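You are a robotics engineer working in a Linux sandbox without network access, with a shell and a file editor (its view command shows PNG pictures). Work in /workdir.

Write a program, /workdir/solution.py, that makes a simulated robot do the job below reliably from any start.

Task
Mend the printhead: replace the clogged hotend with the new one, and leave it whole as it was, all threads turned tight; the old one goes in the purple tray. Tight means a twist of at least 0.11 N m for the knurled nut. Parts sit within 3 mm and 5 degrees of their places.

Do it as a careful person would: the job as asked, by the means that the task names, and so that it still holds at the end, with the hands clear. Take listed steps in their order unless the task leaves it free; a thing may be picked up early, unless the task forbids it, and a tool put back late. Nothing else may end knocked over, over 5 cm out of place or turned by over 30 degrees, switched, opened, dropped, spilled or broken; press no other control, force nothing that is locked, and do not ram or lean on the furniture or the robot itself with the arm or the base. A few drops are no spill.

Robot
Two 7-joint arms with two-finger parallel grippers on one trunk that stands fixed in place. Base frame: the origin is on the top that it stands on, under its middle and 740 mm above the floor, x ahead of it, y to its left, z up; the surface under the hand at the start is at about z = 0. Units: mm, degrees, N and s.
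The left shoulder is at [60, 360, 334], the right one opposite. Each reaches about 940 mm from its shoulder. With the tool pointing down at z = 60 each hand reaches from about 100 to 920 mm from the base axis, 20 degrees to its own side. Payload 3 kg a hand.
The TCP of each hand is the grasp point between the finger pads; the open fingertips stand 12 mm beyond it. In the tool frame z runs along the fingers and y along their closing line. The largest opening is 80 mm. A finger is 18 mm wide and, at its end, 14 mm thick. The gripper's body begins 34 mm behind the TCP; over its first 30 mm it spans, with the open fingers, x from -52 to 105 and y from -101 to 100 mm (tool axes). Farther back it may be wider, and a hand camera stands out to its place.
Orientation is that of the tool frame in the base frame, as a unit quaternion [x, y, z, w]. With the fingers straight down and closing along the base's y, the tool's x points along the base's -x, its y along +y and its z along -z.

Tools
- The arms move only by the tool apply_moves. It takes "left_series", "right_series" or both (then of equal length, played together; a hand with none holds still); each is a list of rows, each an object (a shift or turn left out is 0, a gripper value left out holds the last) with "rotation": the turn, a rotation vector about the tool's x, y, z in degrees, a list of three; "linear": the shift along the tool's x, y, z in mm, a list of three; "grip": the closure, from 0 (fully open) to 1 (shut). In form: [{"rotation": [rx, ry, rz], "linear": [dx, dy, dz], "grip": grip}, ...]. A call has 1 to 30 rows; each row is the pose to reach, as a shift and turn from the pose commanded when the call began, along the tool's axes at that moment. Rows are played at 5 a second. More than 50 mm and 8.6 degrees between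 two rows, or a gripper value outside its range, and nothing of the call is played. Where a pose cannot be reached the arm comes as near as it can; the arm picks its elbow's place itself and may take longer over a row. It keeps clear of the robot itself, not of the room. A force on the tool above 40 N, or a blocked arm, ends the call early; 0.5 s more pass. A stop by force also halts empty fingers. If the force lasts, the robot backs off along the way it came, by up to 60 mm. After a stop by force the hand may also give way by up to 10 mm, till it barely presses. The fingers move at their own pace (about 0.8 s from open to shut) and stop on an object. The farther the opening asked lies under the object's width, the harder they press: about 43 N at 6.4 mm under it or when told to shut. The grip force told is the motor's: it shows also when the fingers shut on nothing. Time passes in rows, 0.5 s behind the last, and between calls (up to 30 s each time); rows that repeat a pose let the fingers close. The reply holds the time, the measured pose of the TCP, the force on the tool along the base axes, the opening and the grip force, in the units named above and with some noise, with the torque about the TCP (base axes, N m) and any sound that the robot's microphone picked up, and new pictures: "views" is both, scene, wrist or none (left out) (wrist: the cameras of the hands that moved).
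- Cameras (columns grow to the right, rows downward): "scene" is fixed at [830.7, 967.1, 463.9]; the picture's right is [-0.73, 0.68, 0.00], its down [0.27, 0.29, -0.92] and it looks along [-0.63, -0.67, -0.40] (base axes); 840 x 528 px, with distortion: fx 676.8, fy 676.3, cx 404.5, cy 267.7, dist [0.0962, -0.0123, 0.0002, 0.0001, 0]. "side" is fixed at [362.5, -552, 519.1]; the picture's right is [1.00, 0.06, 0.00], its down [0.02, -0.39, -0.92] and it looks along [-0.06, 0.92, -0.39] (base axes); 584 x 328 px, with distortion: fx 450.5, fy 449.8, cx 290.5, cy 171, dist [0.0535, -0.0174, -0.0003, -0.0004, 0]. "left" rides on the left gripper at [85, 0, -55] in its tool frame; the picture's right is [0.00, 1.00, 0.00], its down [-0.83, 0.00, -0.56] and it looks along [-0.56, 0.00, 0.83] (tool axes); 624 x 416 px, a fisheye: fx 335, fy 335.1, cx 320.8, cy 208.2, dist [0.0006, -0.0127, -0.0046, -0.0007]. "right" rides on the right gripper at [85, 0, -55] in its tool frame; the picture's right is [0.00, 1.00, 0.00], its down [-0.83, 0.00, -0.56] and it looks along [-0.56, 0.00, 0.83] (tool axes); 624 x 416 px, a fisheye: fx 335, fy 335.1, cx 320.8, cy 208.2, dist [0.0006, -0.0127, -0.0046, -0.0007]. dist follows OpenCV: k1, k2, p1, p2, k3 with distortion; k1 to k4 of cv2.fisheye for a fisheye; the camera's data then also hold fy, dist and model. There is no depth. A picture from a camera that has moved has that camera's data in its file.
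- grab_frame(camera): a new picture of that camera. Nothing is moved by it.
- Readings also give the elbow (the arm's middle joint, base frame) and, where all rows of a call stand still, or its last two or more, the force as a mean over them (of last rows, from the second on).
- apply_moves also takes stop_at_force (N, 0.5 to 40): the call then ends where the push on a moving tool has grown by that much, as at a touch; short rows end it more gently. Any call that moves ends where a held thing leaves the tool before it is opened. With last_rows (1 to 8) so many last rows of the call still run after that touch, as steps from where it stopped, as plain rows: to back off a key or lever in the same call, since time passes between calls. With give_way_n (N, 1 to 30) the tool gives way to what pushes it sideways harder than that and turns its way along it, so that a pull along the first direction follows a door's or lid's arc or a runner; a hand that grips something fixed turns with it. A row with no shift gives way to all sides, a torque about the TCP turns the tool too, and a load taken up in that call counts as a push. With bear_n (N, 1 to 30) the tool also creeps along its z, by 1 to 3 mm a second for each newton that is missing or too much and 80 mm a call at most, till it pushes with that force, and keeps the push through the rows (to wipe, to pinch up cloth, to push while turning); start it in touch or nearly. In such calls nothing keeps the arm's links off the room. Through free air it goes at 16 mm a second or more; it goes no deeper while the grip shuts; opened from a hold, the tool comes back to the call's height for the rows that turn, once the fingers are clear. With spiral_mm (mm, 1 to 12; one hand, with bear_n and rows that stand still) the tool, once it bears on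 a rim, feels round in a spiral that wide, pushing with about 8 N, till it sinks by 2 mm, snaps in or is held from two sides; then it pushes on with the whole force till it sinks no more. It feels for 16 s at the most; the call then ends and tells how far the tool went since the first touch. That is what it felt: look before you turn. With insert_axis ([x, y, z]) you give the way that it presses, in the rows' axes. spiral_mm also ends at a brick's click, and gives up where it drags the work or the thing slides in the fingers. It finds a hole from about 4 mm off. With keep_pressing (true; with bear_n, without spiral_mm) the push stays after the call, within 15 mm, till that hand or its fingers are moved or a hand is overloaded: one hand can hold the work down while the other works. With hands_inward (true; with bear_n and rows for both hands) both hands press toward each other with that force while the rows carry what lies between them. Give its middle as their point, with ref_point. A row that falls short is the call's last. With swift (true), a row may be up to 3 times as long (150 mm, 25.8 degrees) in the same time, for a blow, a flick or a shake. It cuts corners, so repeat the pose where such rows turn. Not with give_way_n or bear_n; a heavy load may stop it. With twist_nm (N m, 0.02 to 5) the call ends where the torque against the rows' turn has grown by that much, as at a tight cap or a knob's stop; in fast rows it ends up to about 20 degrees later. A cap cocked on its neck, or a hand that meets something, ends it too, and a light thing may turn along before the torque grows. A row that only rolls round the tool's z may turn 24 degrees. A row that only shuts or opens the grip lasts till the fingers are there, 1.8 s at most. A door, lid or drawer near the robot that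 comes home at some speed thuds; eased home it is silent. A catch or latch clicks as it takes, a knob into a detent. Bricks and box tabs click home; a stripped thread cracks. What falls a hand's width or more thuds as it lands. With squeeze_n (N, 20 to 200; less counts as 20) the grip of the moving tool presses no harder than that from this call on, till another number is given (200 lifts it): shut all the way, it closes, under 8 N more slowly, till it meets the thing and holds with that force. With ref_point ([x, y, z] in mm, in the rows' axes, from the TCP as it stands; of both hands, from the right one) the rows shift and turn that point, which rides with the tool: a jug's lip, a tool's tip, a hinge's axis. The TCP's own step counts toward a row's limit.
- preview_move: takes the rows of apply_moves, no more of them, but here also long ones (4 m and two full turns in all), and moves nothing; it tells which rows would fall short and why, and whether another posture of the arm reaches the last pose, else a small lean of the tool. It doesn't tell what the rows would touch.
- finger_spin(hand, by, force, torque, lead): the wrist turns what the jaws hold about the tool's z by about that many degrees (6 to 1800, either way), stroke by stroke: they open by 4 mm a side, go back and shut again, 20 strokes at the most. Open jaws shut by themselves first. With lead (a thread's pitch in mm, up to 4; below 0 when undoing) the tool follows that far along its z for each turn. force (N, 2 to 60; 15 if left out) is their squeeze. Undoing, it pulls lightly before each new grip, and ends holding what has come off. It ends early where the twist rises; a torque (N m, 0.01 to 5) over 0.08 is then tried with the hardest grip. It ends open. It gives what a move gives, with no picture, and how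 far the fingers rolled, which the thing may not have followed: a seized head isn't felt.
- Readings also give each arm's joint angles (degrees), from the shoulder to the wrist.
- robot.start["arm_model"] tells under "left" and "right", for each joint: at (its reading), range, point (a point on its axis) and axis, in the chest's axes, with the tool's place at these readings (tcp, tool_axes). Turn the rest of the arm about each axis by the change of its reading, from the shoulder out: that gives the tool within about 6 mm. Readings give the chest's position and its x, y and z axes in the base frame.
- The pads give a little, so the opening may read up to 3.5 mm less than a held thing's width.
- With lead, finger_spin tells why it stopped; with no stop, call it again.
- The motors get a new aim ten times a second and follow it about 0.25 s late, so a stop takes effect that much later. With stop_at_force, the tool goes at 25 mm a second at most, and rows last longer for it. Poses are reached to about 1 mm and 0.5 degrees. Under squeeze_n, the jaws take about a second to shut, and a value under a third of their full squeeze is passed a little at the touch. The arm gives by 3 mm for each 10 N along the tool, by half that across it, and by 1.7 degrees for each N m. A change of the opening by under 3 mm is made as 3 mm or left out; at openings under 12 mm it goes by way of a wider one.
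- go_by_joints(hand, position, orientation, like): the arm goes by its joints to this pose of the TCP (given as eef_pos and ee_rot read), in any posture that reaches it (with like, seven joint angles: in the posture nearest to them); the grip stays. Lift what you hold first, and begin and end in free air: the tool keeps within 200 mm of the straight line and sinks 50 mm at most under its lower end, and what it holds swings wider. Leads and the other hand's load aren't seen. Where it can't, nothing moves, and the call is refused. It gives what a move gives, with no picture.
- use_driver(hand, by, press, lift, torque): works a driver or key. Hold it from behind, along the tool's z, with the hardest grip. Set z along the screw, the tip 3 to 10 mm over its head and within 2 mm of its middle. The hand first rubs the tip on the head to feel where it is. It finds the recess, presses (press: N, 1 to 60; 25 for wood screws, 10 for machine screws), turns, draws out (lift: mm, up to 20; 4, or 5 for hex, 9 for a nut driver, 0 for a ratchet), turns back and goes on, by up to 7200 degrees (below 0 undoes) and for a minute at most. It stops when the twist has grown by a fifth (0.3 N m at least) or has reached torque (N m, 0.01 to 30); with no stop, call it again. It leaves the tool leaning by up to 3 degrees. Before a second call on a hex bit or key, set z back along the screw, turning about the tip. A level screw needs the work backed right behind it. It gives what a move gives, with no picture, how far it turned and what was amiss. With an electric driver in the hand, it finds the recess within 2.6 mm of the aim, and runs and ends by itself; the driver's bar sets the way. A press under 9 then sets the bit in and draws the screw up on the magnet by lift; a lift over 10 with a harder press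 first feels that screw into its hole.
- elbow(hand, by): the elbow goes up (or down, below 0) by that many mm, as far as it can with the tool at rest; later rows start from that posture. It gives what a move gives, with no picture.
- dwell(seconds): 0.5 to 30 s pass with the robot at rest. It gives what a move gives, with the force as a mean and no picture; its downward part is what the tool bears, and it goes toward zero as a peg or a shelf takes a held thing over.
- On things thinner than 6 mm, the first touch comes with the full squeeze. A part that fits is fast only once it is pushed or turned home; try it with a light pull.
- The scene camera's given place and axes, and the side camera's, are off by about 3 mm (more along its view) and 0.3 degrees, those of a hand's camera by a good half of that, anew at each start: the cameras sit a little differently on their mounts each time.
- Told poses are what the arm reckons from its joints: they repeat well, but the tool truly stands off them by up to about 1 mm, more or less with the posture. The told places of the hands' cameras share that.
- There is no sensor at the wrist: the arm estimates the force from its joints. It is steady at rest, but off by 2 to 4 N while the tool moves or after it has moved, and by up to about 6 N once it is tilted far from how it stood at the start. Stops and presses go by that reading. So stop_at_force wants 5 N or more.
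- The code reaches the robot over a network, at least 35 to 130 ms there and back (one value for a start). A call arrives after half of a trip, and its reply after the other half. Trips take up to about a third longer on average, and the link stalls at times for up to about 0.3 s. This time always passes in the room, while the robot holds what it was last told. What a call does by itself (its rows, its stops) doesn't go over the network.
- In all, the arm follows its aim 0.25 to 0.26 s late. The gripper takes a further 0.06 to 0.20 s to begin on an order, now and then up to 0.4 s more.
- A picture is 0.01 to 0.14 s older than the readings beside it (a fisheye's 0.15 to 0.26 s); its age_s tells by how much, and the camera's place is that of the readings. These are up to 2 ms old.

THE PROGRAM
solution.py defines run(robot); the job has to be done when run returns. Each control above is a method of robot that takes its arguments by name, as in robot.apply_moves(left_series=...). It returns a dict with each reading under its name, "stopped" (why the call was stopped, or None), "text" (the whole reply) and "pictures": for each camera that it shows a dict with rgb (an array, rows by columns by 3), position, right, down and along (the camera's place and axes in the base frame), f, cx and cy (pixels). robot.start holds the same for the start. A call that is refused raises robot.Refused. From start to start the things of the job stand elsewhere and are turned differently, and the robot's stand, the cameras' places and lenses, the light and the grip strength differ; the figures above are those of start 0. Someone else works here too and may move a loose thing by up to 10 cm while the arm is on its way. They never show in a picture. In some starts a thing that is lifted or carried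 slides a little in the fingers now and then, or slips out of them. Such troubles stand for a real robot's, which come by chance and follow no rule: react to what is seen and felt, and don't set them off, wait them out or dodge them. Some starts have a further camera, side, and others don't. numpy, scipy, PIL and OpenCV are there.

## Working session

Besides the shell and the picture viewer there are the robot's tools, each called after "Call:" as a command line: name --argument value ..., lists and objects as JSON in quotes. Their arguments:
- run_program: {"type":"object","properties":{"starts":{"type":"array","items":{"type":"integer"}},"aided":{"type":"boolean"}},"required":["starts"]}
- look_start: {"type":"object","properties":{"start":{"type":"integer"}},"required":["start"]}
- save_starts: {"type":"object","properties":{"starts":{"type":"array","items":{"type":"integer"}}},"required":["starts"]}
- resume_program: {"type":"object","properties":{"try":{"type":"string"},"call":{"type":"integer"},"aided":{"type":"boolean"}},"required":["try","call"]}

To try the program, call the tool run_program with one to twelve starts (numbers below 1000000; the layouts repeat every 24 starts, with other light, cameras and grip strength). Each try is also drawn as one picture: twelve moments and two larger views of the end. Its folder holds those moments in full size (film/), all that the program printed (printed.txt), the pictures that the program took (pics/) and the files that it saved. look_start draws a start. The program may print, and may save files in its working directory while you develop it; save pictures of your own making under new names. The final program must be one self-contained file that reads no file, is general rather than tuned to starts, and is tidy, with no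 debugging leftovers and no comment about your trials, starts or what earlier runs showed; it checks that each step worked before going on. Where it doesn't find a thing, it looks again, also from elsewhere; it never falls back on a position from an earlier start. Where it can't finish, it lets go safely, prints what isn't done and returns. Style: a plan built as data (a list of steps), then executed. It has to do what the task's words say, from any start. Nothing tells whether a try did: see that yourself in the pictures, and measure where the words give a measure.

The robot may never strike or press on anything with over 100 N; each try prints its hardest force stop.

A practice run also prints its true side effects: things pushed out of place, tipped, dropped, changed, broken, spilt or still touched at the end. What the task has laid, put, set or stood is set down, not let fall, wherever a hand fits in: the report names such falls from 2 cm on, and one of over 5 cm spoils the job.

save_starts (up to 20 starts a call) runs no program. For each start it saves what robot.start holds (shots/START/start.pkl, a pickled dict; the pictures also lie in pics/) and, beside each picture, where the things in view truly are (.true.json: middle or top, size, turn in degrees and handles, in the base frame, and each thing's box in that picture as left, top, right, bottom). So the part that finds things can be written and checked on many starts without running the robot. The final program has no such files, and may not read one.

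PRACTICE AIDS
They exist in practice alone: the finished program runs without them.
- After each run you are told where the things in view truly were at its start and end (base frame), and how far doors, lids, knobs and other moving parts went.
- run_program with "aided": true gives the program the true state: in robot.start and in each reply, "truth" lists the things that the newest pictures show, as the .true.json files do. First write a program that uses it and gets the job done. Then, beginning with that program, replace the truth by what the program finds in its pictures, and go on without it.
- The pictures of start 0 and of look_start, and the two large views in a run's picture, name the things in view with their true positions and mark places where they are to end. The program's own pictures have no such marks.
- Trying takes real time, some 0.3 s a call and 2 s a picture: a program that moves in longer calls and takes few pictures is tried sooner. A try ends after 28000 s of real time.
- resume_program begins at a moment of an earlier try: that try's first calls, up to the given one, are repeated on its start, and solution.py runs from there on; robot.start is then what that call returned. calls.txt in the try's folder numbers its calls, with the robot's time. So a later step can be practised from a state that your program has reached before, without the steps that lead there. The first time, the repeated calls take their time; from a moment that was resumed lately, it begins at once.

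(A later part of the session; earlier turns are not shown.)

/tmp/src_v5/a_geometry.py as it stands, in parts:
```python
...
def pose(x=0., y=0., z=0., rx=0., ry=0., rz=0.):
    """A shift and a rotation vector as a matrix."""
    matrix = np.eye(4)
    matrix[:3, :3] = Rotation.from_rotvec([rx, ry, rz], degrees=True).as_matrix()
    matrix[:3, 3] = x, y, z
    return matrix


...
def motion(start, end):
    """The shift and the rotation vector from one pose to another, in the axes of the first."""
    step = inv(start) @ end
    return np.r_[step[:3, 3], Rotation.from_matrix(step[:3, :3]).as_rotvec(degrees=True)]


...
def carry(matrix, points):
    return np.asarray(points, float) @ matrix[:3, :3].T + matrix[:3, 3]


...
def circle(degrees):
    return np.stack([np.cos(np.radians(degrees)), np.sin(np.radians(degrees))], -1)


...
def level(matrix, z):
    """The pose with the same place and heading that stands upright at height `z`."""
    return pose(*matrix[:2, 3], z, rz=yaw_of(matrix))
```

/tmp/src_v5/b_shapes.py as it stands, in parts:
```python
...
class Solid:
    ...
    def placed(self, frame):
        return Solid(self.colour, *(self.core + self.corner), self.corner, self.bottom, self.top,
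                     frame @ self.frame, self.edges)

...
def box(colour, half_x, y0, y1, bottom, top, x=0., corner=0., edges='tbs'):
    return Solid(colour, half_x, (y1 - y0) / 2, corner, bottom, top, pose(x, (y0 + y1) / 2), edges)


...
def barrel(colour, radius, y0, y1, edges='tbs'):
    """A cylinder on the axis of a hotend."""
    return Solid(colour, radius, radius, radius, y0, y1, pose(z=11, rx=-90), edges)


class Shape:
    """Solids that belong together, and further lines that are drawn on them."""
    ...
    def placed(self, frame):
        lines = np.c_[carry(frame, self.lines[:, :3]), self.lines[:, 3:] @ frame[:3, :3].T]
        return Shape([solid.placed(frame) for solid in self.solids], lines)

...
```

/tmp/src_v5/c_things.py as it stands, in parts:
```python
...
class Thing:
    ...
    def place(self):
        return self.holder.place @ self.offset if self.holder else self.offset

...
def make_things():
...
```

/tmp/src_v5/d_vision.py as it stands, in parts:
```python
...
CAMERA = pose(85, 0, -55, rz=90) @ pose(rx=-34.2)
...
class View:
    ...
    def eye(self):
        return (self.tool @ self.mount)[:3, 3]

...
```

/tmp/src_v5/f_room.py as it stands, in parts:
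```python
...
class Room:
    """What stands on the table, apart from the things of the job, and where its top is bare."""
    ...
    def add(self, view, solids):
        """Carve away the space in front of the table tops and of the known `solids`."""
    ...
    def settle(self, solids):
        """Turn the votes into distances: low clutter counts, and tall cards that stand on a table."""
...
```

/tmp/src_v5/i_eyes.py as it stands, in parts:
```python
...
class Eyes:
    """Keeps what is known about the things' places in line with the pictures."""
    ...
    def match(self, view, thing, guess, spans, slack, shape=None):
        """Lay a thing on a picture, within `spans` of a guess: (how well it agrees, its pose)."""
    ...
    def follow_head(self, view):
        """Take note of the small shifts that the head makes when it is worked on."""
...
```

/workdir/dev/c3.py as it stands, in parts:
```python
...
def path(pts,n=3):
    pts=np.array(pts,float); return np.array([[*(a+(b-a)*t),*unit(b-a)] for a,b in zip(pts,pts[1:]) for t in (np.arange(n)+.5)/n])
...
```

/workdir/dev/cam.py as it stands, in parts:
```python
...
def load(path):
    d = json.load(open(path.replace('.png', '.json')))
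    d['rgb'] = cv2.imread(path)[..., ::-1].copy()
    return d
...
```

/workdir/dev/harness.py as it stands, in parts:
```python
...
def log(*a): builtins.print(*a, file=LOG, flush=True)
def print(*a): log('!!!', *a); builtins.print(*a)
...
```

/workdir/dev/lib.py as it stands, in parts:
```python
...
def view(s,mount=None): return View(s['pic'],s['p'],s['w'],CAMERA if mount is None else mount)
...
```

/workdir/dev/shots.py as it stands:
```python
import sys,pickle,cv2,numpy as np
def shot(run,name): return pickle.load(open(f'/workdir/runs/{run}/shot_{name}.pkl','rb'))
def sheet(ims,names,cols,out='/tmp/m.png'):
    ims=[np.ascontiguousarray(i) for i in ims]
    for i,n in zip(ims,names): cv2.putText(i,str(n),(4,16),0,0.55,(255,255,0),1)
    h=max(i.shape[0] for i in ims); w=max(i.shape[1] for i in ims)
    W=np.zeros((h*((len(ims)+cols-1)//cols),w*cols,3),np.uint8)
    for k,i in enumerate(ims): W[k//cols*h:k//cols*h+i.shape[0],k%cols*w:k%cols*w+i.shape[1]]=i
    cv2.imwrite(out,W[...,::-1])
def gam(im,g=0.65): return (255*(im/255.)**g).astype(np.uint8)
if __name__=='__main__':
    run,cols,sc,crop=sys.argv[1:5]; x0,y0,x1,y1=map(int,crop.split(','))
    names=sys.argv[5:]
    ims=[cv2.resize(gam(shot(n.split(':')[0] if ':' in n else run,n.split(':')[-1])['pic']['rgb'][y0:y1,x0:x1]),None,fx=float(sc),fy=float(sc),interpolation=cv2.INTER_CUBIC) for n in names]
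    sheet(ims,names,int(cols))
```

```bash
cd /workdir/dev; cat y4.py | head -30; cat > z3.py <<'E'
from lib import *
def roompic(bare,heights,pts=()):
    H=cv2.resize(heights.astype(np.float32),None,fx=3,fy=3,interpolation=cv2.INTER_NEAREST)[:bare.shape[0],:bare.shape[1]]
    im=np.zeros((*bare.shape,3),np.uint8); im[bare>0]=(190,170,120); im[H>0]=(90,90,200); im[H>50]=(255,60,60)
    for p in pts: cv2.circle(im,(int((p[1]+960)/4),int((p[0]+260)/4)),4,(0,255,0),-1)
    return cv2.resize(im[::-1,::-1],None,fx=1.5,fy=1.5,interpolation=cv2.INTER_NEAREST)
if __name__=='__main__':
    bare,h=pickle.load(open('../runs/023_start243/room.pkl','rb')); a=roompic(bare,h,[(676,62),(586,21)])
    r=Room(); st=shot('023_start243',7)['state']['things']; th=make_things()
    for n,(ho,o,*_) in st.items(): th[n].offset=o
    solids=[s.placed(th[n].offset) for n in('carriage','tray','new hotend') for s in th[n].bulk.solids]
    for k in (1,2,3,4,5,6,30,31,32): r.add(view(shot('023_start243',k)),solids)
    t=time.time(); r.settle(solids); print(time.time()-t); sheet([a,roompic(r.bare,r.heights,[(676,62),(586,21)])],['start','with find views'],2)
E
python3 z3.py
```

```text
from mock import *
import mock
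ims=[]
for l in range(24):
    W=mock.W=Mock(l); job=W.job=Job(W); perform(job,*PLAN[0]); room=job.planner.room
    im=cv2.applyColorMap((np.minimum(room.heights/280*235,235)).astype(np.uint8),cv2.COLORMAP_TURBO)[...,::-1]; im=cv2.resize(im,None,fx=3,fy=3,interpolation=0).copy()
    im[(room.bare>0)&(cv2.resize(room.heights.astype(np.float32),None,fx=3,fy=3,interpolation=0)==0)]=(150,120,60)
    px=lambda p: np.rint((p[...,:2]-room.LOW[:2])/4).astype(np.int32)[...,::-1]
    H,N,R=things_true(l)
    for L in leaflets(l): cv2.polylines(im,[px(carry(L,[[-210,-96,0],[210,-96,0],[210,96,0],[-210,96,0]]))],True,(255,255,255))
    cv2.polylines(im,[px(carry(H,[[-58,-54,0],[58,-54,0],[58,102,0],[-58,102,0]]))],True,(0,255,0))
    cv2.circle(im,px(N[:3,3]).tolist(),6,(255,0,0),-1); cv2.circle(im,px(R[:3,3]).tolist(),14,(255,0,255))
    for y in (-360,0,360): cv2.circle(im,px(np.array([60*(y!=0),y,0])).tolist(),16,(255,255,255),2)
    ims.append(im[::-1,::-1])
sheet([cv2.resize(i,None,fx=.66,fy=.66,interpolation=cv2.INTER_AREA) for i in ims],range(24),6,'/tmp/m.png')
0.24373316764831543
```

View /tmp/m.png

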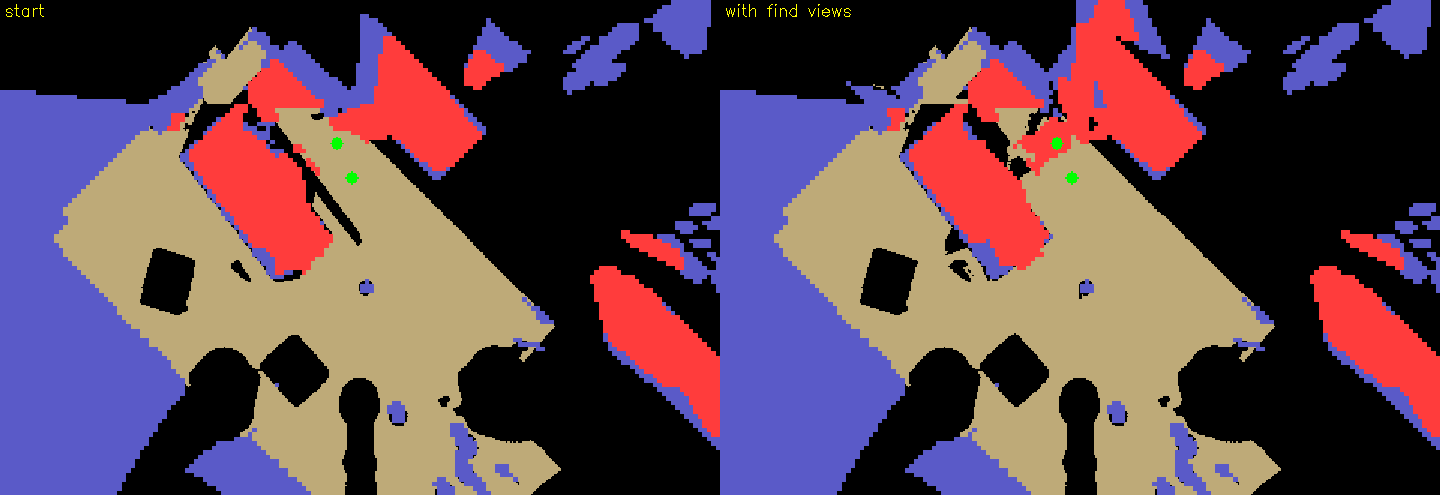

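```bash
cd /workdir/dev; cat > ts.py <<'E'
"""test set: saved shots with truth and the program's state"""
from lib import *
import re
TRUE = {'carriage': ('head carriage', 24), 'new hotend': ('new hotend', -3.5), 'old hotend': ('clogged hotend', -3.5), 'clamp': ('neck clamp', 0), 'duct': ('cooling duct', -9),
        'shroud': ('fan shroud', 0), 'fan': ('head fan', 0), 'grille': ('fan grille', 0), 'rear nut': ('knurled nut', 0), 'front nut': ('knurled nut', 0), 'tray': ('purple tray', 0)}
class FakeArm:
    def __init__(s,hand,place): s.hand,s.place=hand,place
def index(runs='0[12]*'):
    out=[]
    for d in sorted(glob.glob('/workdir/runs/%s_start*'%runs)):
        if not os.path.exists(d+'/log.txt'): continue
        step=''
        for l in open(d+'/log.txt'):
            if l.startswith('===='): step=l.split(' after')[0][5:].strip()
            m=re.match(r'\s+pic (\d+) (\S+)',l)
            if m: out.append((d.split('/')[-1],int(m[1]),m[2],step))
    return out
def load(run,n):
    s=shot(run,n); th=make_things(); eyes=Eyes(th); st=s.get('state')
    if not st or not s['truth']: return None
    T=np.eye(4); T[:3,:3]=s['R']; T[:3,3]=s['p']; by={**th,None:None,'left':FakeArm('left',T),'right':FakeArm('right',T)}
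    for k,(h,o,l,*more) in st['things'].items(): t=th[k]; t.holder,t.offset,t.lost=by[h],o,l or o is None
    eyes.table=st['table']; doubt=3. if np.allclose(s['mount'],CAMERA) else .5
    return s,view(s,s['mount']),th,eyes,doubt
def true(s,name,near=None):
    nm,off=TRUE[name]; ts=[t for t in s['truth'] if t['name']==nm and 'centre' in t]
    if not ts: return None
    t=min(ts,key=lambda t:0 if near is None else norm(near[:2,3]-t['centre'][:2]))
    return pose(*t['centre'][:2],t['foot_top_z'][0],rz=t['yaw'])@pose(0,-off),t['tilt']
if __name__=='__main__':
    from collections import Counter
    I=index(); print(len(I),Counter(r[:3] for r,*_ in I)); print(Counter(w for _,_,w,_ in I).most_common(30))
E
python3 ts.py; cat > z4.py <<'E'
from ts import *
for run,n,who,step in index():
    if 'over' in who and 'clogged' in step or 'seated' in who and 'new hotend' in step or 'thread_on' in who and 'new hotend' in step:
        L=load(run,n)
        if not L: continue
        s,v,th,eyes,doubt=L; name='old hotend' if 'clogged' in step else 'new hotend'; t=th[name]; H=th['carriage']
        eyes.follow_head(v); tr=true(s,name); trH=true(s,'carriage')[0]
        side='nozzle' if carry(inv(H.place),v.eye)[1]<0 else 'collar'; out=[]
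        held='thread' in who; g=t.place if held else H.place@t.seat
        for sl in ((.5,2,2,2,0,1),(.5,2,0,2,0,1),(.5,2,0,0,0,1)):
            q,p=eyes.match(v,t,g,(0,3,3*(sl[2]>0),0,0,0),sl); out.append('q%.2f y%5.2f z%5.2f'%(q,(inv(H.place)@p)[1,3],motion(g,p)[2]))
        print(run,n,'held' if held else name[:3],side,'prior %.2f true %.2f t%d |'%((inv(H.place)@g)[1,3],(inv(trH)@tr[0])[1,3],tr[1]),' | '.join(out))
E
python3 z4.py
```

```text
1419 Counter({'018': 359, '023': 260, '019': 197, '017': 194, '015': 126, '020': 118, '021': 109, '022': 56})
[('look<survey<look_round', 240), ('look<calibrate<measure_head', 201), ('look<truth<_run_code', 197), ('look<visit<pick', 108), ('look<hover<visit', 77), ('look<over<probe', 71), ('look<set_down<put_aside', 67), ('look<over<pull_off', 42), ('look<find<examine', 41), ('look<thread_on<put_on', 33), ('look<seated<put_on', 31), ('look<hover<inspect', 28), ('look<over<unseat', 26), ('look<survey<find', 24), ('look<over<undo', 22), ('look<fetch<EXTRA', 20), ('look<set_down<take_off', 20), ('look<hover<examine', 19), ('look<discard<_run_code', 18), ('look<set_down<bring', 18), ('look<EXTRA<_run_code', 15), ('look<set_down<take', 13), ('look<find<measure_head', 11), ('look<thread_on<fasten', 9), ('look<dump<EXTRA', 9), ('look<seated<fasten', 8), ('look<slide_head<make_room', 8), ('look<set_down<undo', 8), ('look<over<EXTRA', 5), ('look<visit<EXTRA', 5)]
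017_start145 25 old collar prior 0.40 true 0.58 t0 | q0.62 y 0.44 z 1.11 | q0.68 y 0.13 z-0.00 | q0.63 y 0.27 z 0.00
017_start145 30 held collar prior 0.29 true 0.58 t0 | q0.58 y 0.35 z 0.52 | q0.52 y 0.13 z-0.00 | q0.58 y 0.34 z-0.00
017_start145 31 new collar prior 0.40 true 0.58 t0 | q0.64 y 2.00 z 2.55 | q0.62 y-0.20 z-0.00 | q0.58 y-0.04 z 0.00
017_start148 25 old collar prior 0.40 true 0.68 t0 | q0.74 y 1.41 z 1.84 | q0.78 y-0.28 z 0.00 | q0.68 y 0.31 z 0.00
017_start148 29 held collar prior 0.21 true 0.68 t0 | q0.63 y 1.24 z 1.04 | q0.51 y-0.29 z-0.00 | q0.52 y-0.17 z 0.00
017_start148 30 new collar prior 0.40 true 0.67 t0 | q0.75 y 0.19 z 0.88 | q0.72 y-0.17 z-0.00 | q0.70 y-0.10 z 0.00
017_start149 25 old nozzle prior 0.40 true 0.31 t0 | q0.49 y-1.12 z 1.71 | q0.46 y 0.24 z 0.00 | q0.46 y 0.15 z 0.00
017_start149 30 held nozzle prior 1.05 true 1.26 t1 | q0.39 y 0.55 z 0.38 | q0.39 y 1.05 z 0.00 | q0.39 y 0.69 z 0.00
017_start149 31 new nozzle prior 0.40 true 0.31 t0 | q0.65 y-0.69 z 1.42 | q0.64 y 0.35 z 0.00 | q0.64 y 0.02 z 0.00
020_start168 25 old nozzle prior 0.40 true -0.36 t0 | q0.35 y-0.51 z 1.35 | q0.31 y 0.51 z 0.00 | q0.31 y-0.04 z 0.00
020_start187 25 old collar prior 0.40 true 0.21 t0 | q0.61 y 0.42 z 0.86 | q0.56 y 0.07 z-0.00 | q0.51 y 0.61 z 0.00
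020_start364 25 old collar prior 0.40 true -0.68 t0 | q0.62 y 0.68 z 1.44 | q0.59 y 0.06 z-0.00 | q0.59 y 0.18 z 0.00
020_start388 25 old collar prior 0.40 true -0.68 t0 | q0.72 y 2.25 z 2.86 | q0.71 y-0.18 z-0.00 | q0.65 y 0.20 z 0.00
023_start240 27 old collar prior 0.40 true -0.01 t0 | q0.65 y 0.27 z 1.45 | q0.62 y-1.06 z 0.00 | q0.55 y-0.18 z 0.00Traceback (most recent call last):
  File "/workdir/dev/z4.py", line 7, in <module>
    eyes.follow_head(v); tr=true(s,name); trH=true(s,'carriage')[0]
    ~~~~~~~~~~~~~~~~^^^
  File "/workdir/src/i_eyes.py", line 144, in follow_head
    self.locate(view, self.head, 0)
    ~~~~~~~~~~~^^^^^^^^^^^^^^^^^^^^
  File "/workdir/src/i_eyes.py", line 102, in locate
    raise self.miss(thing, f'the {thing.name} is not where it was')
lib.Trouble: the carriage is not where it was
```

```bash
cd /workdir/dev; sed -i "s/for run,n,who,step in index():/for run,n,who,step in index('023*'):/; s/if 'over' in who and/if '<over' in who and/" z4.py; python3 z4.py; cat > z5.py <<'E'
from ts import *
NM={'neck clamp':'clamp','cooling duct':'duct','shroud':'shroud','the fan':'fan','grille':'grille'}
for run,n,who,step in index():
    name=[v for k,v in NM.items() if k in step]
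    if 'thread_on' in who and name:
        L=load(run,n)
        if not L: continue
        s,v,th,eyes,doubt=L; t=th[name[0]]; H=th['carriage']
        eyes.follow_head(v); tr=true(s,t.name); trH=true(s,'carriage')[0]; g=t.place; out=[]; T=(inv(trH)@tr[0])[:2,3]
        for sl in ((.5,2,2,2,0,1),(.5,2,0,0,0,1)):
            q,p=eyes.match(v,t,g,(0,3,3*(sl[2]>0),0,0,0),sl); out.append('q%.2f e%s z%5.2f'%(q,((inv(H.place)@p)[:2,3]-T).round(1),motion(g,p)[2]))
        print(run,n,t.name,'prior e',((inv(H.place)@g)[:2,3]-T).round(1),' | '.join(out))
E
python3 z5.py
```

```text
023_start240 27 old collar prior 0.40 true -0.01 t0 | q0.65 y 0.27 z 1.45 | q0.62 y-1.06 z 0.00 | q0.55 y-0.18 z 0.00
023_start240 40 held nozzle prior 1.26 true 1.87 t0 | q0.67 y 0.49 z 0.83 | q0.61 y 0.93 z 0.00 | q0.53 y 1.55 z-0.00
023_start240 41 new nozzle prior 0.40 true 0.93 t8 | q0.41 y-0.00 z 1.01 | q0.48 y 0.57 z-0.00 | q0.41 y 0.34 z 0.00
023_start240 44 held collar prior 0.40 true 1.87 t6 | q0.29 y 0.87 z-3.06 | q-0.04 y-2.01 z 0.00 | q-0.04 y-2.26 z 0.00
023_start242 27 old collar prior 0.40 true 1.08 t0 | q0.64 y 0.54 z 0.89 | q0.66 y-0.24 z-0.00 | q0.63 y 0.20 z 0.00
023_start242 33 held collar prior 0.47 true 0.58 t0 | q0.80 y 2.24 z 1.29 | q0.55 y 0.12 z 0.00 | q0.57 y 0.10 z 0.00
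023_start242 34 new collar prior 0.40 true -0.79 t0 | q0.71 y-0.17 z 0.10 | q0.71 y-0.25 z-0.00 | q0.69 y-0.15 z 0.00
023_start243 27 old nozzle prior 0.40 true 0.30 t0 | q0.36 y 0.78 z-0.55 | q0.35 y 0.35 z 0.00 | q0.35 y 0.21 z 0.00
023_start259 27 old nozzle prior 0.40 true 0.21 t0 | q0.49 y-0.47 z 1.29 | q0.48 y 0.54 z 0.00 | q0.48 y 0.44 z 0.00
023_start259 36 held nozzle prior -0.12 true 0.21 t0 | q0.61 y-0.50 z 0.25 | q0.59 y-0.07 z 0.00 | q0.56 y-0.09 z 0.00
023_start259 37 new nozzle prior 0.40 true 0.21 t0 | q0.63 y-0.91 z 1.64 | q0.65 y 0.48 z 0.00 | q0.62 y 0.33 z 0.00
017_start145 33 clamp prior e [ 0.2 -1.1] q0.94 e[ 0.3 -1.2] z-0.17 | q0.83 e[ 0.4 -1.2] z 0.00
017_start145 36 duct prior e [-0.3 -0.7] q0.80 e[-0.  -1.3] z-0.30 | q0.79 e[-0.1 -0.8] z 0.00
017_start145 39 shroud prior e [ 0.3 -0.6] q0.87 e[ 0.4 -0.8] z-0.14 | q0.89 e[ 0.4 -0.6] z 0.00
017_start145 42 fan prior e [-0.3 -0.7] q0.78 e[-0.2 -0.7] z-0.13 | q0.79 e[-0.2 -0.5] z 0.00
017_start145 45 grille prior e [ 0.3 -0.8] q0.95 e[ 0.2 -0.9] z-0.07 | q0.96 e[ 0.2 -0.7] z-0.00
017_start148 32 clamp prior e [ 0.6 -1.2] q0.82 e[ 0.7 -1.4] z-0.79 | q0.70 e[ 0.7 -0.6] z 0.00
017_start148 35 duct prior e [-0.5 -0.1] q0.80 e[-0.6 -0.1] z 0.41 | q0.74 e[-0.4 -0.6] z 0.00
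017_start148 38 shroud prior e [-1.4  0.1] q0.75 e[-1.   0.2] z 0.05 | q0.70 e[-1.   0.2] z 0.00
017_start148 41 fan prior e [-0.3  0.6] q0.78 e[-0.3  0.4] z-0.45 | q0.67 e[-0.2  0.8] z 0.00
017_start148 44 grille prior e [-0.4 -0.2] q0.92 e[-0.5 -0.3] z 0.11 | q0.90 e[-0.5 -0.4] z 0.00
017_start149 33 clamp prior e [0.4 0.7] q0.77 e[-0.1  0.8] z 0.03 | q0.72 e[-0.1  0.9] z-0.00
017_start149 36 duct prior e [ 1.  -0.1] q0.73 e[ 1.  -0.2] z-0.10 | q0.71 e[ 1.  -0.3] z-0.00
017_start149 39 shroud prior e [-0.1  0.7] q0.74 e[0.6 0.9] z 0.26 | q0.59 e[0.5 1.7] z 0.00
017_start149 42 fan prior e [1.  1.2] q0.70 e[0.5 1.1] z 0.01 | q0.61 e[0.5 0.9] z 0.00
017_start149 45 grille prior e [-0.   1.1] q0.91 e[-0.   0.8] z-0.02 | q0.90 e[-0.   0.8] z 0.00
023_start242 36 clamp prior e [-0.5 -0.4] q0.87 e[-0.6 -0.4] z-0.07 | q0.85 e[-0.6 -0.4] z-0.00
023_start242 39 duct prior e [-1.6 -0.2] q0.80 e[-1.4 -0.5] z 0.22 | q0.77 e[-1.4 -0.7] z 0.00
023_start242 42 shroud prior e [-1. -1.] q0.89 e[-0.7 -0.7] z 0.61 | q0.51 e[-0.8 -2. ] z 0.00
023_start242 45 fan prior e [-0.5 -0.5] q0.82 e[-0.4 -0.1] z 0.45 | q0.57 e[-0.4 -0.7] z 0.00
023_start242 48 grille prior e [-0.8 -0.6] q0.88 e[-1.2 -0.4] z 0.19 | q0.85 e[-1.2 -0.7] z-0.00
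023_start259 39 clamp prior e [-0.5 -0.4] q0.91 e[ 0.  -0.6] z-0.02 | q0.91 e[ 0.  -0.4] z 0.00
023_start259 42 duct prior e [-0.4 -1. ] q0.61 e[ 0.1 -0.3] z-0.38 | q0.47 e[-0.  -1.2] z 0.00
023_start259 45 shroud prior e [-0.7 -0.5] q0.02 e[-0.7  0.5] z 2.13 | q-0.04 e[-1.1 -2.4] z-0.00
023_start259 56 shroud prior e [-0.  -0.5] q0.81 e[-0.  -0.6] z 0.62 | q0.53 e[0.3 0.3] z 0.00
023_start259 59 fan prior e [0.2 0.1] q0.70 e[-0.3 -0.6] z 0.63 | q0.45 e[-0.   0.4] z 0.00
023_start259 62 grille prior e [0.4 0. ] q0.91 e[0.4 0. ] z 0.07 | q0.91 e[0.5 0.2] z 0.00
```

```bash
cd /workdir/dev; cat > z6.py <<'E'
from ts import *
from scipy.optimize import minimize
D=[]
for run,n,who,step in index():
    name='old hotend' if 'clogged' in step else 'new hotend' if 'new hotend' in step else None
    if not name or not any(k in who for k in('<over','seated','thread_on','hover<visit','<set_down','visit<pick')): continue
    L=load(run,n)
    if not L: continue
    s,v,th,eyes,doubt=L; t=th[name]; tr=true(s,name)
    if doubt>1 or not tr or tr[1]>1 or t.lost: continue
    g=t.place if t.holder else level(t.place,eyes.table)
    if t.holder is th['carriage']: eyes.follow_head(v); g=th['carriage'].place@t.seat
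    q,p=eyes.match(v,t,g,(3,3,0,0,0,4),(1,2,0,0,0,1))
    if norm((p-tr[0])[:2,3])<2.5: D.append((run,n,'held' if 'thread' in who else 'head' if t.holder else 'table',v,t,eyes,p,'nozzle' if carry(inv(p),v.eye)[1]<0 else 'collar'))
def shape(c,w=9.3,b=1,tp=21.6,y0=-27.5,y1=-16.3,r=10.7,f0=-12.2,f1=12.85,r2=7.75,r3=7.8,e=27.8):
    return Shape([box(c,w,y0,y1,b,tp,corner=.8),barrel('steel',r,f0,f1),barrel('steel',r2,14,17.8,'ts'),barrel('steel',5,17.8,23.8,''),barrel('steel',r3,23.8,e)])
def ev(**k):
    R={}
    for run,n,kind,v,t,eyes,p,side in D:
        sh=shape('red',**k); q,P=eyes.match(v,t,p,(0,0.1,0,0,0,0),(.5,2,2,2,0,1),sh); q0,P0=eyes.match(v,t,p,(0,0.1,0,0,0,0),(.5,2,0,0,0,1),sh)
        R.setdefault((kind,side),[]).append((motion(p,P)[2],q,q0,motion(p,P0)[1]))
    print(k,'q0 %.3f'%np.mean([x[2] for r in R.values() for x in r]),' | '.join('%s %s z%.1f±%.1f q%.2f y%.2f'%(*key,np.mean(r,0)[0],np.std(r,0)[0],np.mean(r,0)[2],np.mean(r,0)[3]) for key,r in sorted(R.items())))
print(len(D)); ev(); ev(r=10.9); ev(w=9.5); ev(r2=7.95,r3=7.95); ev(r=10.9,w=9.5,r2=7.95,r3=7.95); ev(r=11,w=9.5,r2=8,r3=8,e=28); ev(r=10.9,w=9.5,r2=7.95,r3=7.95,tp=21.9,y0=-27.7)
E
python3 z6.py
```

```text
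93
{} q0 0.627 head collar z0.7±0.5 q0.63 y-0.00 | head nozzle z0.7±0.5 q0.50 y-0.01 | held collar z0.9±0.3 q0.55 y0.00 | held nozzle z0.5±0.3 q0.56 y0.01 | table collar z0.1±0.4 q0.63 y-0.00 | table nozzle z0.4±0.2 q0.69 y-0.00
{'r': 10.9} q0 0.617 head collar z0.3±0.3 q0.68 y0.01 | head nozzle z0.7±0.6 q0.53 y-0.05 | held collar z0.2±0.2 q0.58 y-0.05 | held nozzle z0.2±0.3 q0.58 y-0.12 | table collar z-0.2±0.4 q0.60 y0.03 | table nozzle z0.3±0.3 q0.67 y-0.14
{'w': 9.5} q0 0.611 head collar z0.6±0.4 q0.61 y0.00 | head nozzle z0.6±0.8 q0.52 y0.02 | held collar z1.0±0.3 q0.52 y-0.05 | held nozzle z-0.0±0.4 q0.50 y0.05 | table collar z-0.1±0.5 q0.62 y-0.01 | table nozzle z-0.4±0.4 q0.65 y0.05
{'r2': 7.95, 'r3': 7.95} q0 0.618 head collar z0.4±0.4 q0.62 y0.02 | head nozzle z0.3±0.7 q0.52 y-0.09 | held collar z0.7±0.1 q0.60 y0.16 | held nozzle z0.4±0.3 q0.59 y-0.05 | table collar z0.1±0.5 q0.61 y0.03 | table nozzle z0.4±0.3 q0.69 y-0.04
{'r': 10.9, 'w': 9.5, 'r2': 7.95, 'r3': 7.95} q0 0.599 head collar z0.1±0.3 q0.65 y0.08 | head nozzle z0.1±0.8 q0.54 y-0.13 | held collar z0.3±0.2 q0.64 y-0.05 | held nozzle z-0.5±0.3 q0.56 y-0.11 | table collar z-0.6±0.6 q0.58 y0.07 | table nozzle z-0.8±0.4 q0.64 y-0.12
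{'r': 11, 'w': 9.5, 'r2': 8, 'r3': 8, 'e': 28} q0 0.568 head collar z-0.4±0.5 q0.65 y0.05 | head nozzle z0.0±0.7 q0.55 y-0.16 | held collar z-0.1±0.2 q0.64 y-0.15 | held nozzle z-0.7±0.3 q0.53 y-0.10 | table collar z-1.0±0.5 q0.54 y0.09 | table nozzle z-1.0±0.4 q0.60 y-0.22
{'r': 10.9, 'w': 9.5, 'r2': 7.95, 'r3': 7.95, 'tp': 21.9, 'y0': -27.7} q0 0.592 head collar z-0.0±0.3 q0.65 y0.14 | head nozzle z0.3±0.9 q0.53 y-0.17 | held collar z0.1±0.2 q0.59 y-0.02 | held nozzle z-0.5±0.4 q0.53 y-0.03 | table collar z-0.9±0.6 q0.59 y0.18 | table nozzle z-1.0±0.3 q0.61 y-0.11
```

```bash
cd /workdir; ls; wc -l src/*; ls runs | tail -8; ls dev | tr '\n' ' '
```

```text
__pycache__
dev
pics
runs
shots
solution.py
src
start0
   80 src/a_geometry.py
  109 src/b_shapes.py
  168 src/c_things.py
  249 src/d_vision.py
  109 src/e_kinematics.py
   83 src/f_room.py
  118 src/g_arm.py
  164 src/h_planner.py
  189 src/i_eyes.py
  330 src/j_job.py
  391 src/k_steps.py
 1990 total
022_start216
022_start218
022_start219
022_start235
023_start240
023_start242
023_start243
023_start259
all.sh b1.py b2.py b3.py base.py bg.sh build.sh c1.py c2.py c3.py c4.py c5.py c6.py cal.py cam.py e1.py e10.py e2.py e3.py e4.py e5.py e6.py e7.py e8.py e9.py ed.py fit0.py g1.py g2.py harness.py k1.py k2.py kin.py l1.py l2.py l3.py lay.py lg.py lib.py m1.py mk.sh mock.py mont.py p1.py p2.py p3.py p4.py r1.py r2.py r3.py r4.py r5.py rect.py s1.py s2.py shots.py t1.py t2.py t3.py t4.py ts.py v1.py v2.py v3.py v4.py v5.py v6.py v7.py w1.py w2.py w3.py w4.py x1.py x2.py x3.py x4.py x5.py xb.py y1.py y2.py y3.py y4.py z1.py z2.py z3.py z4.py z5.py z6.py 
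```

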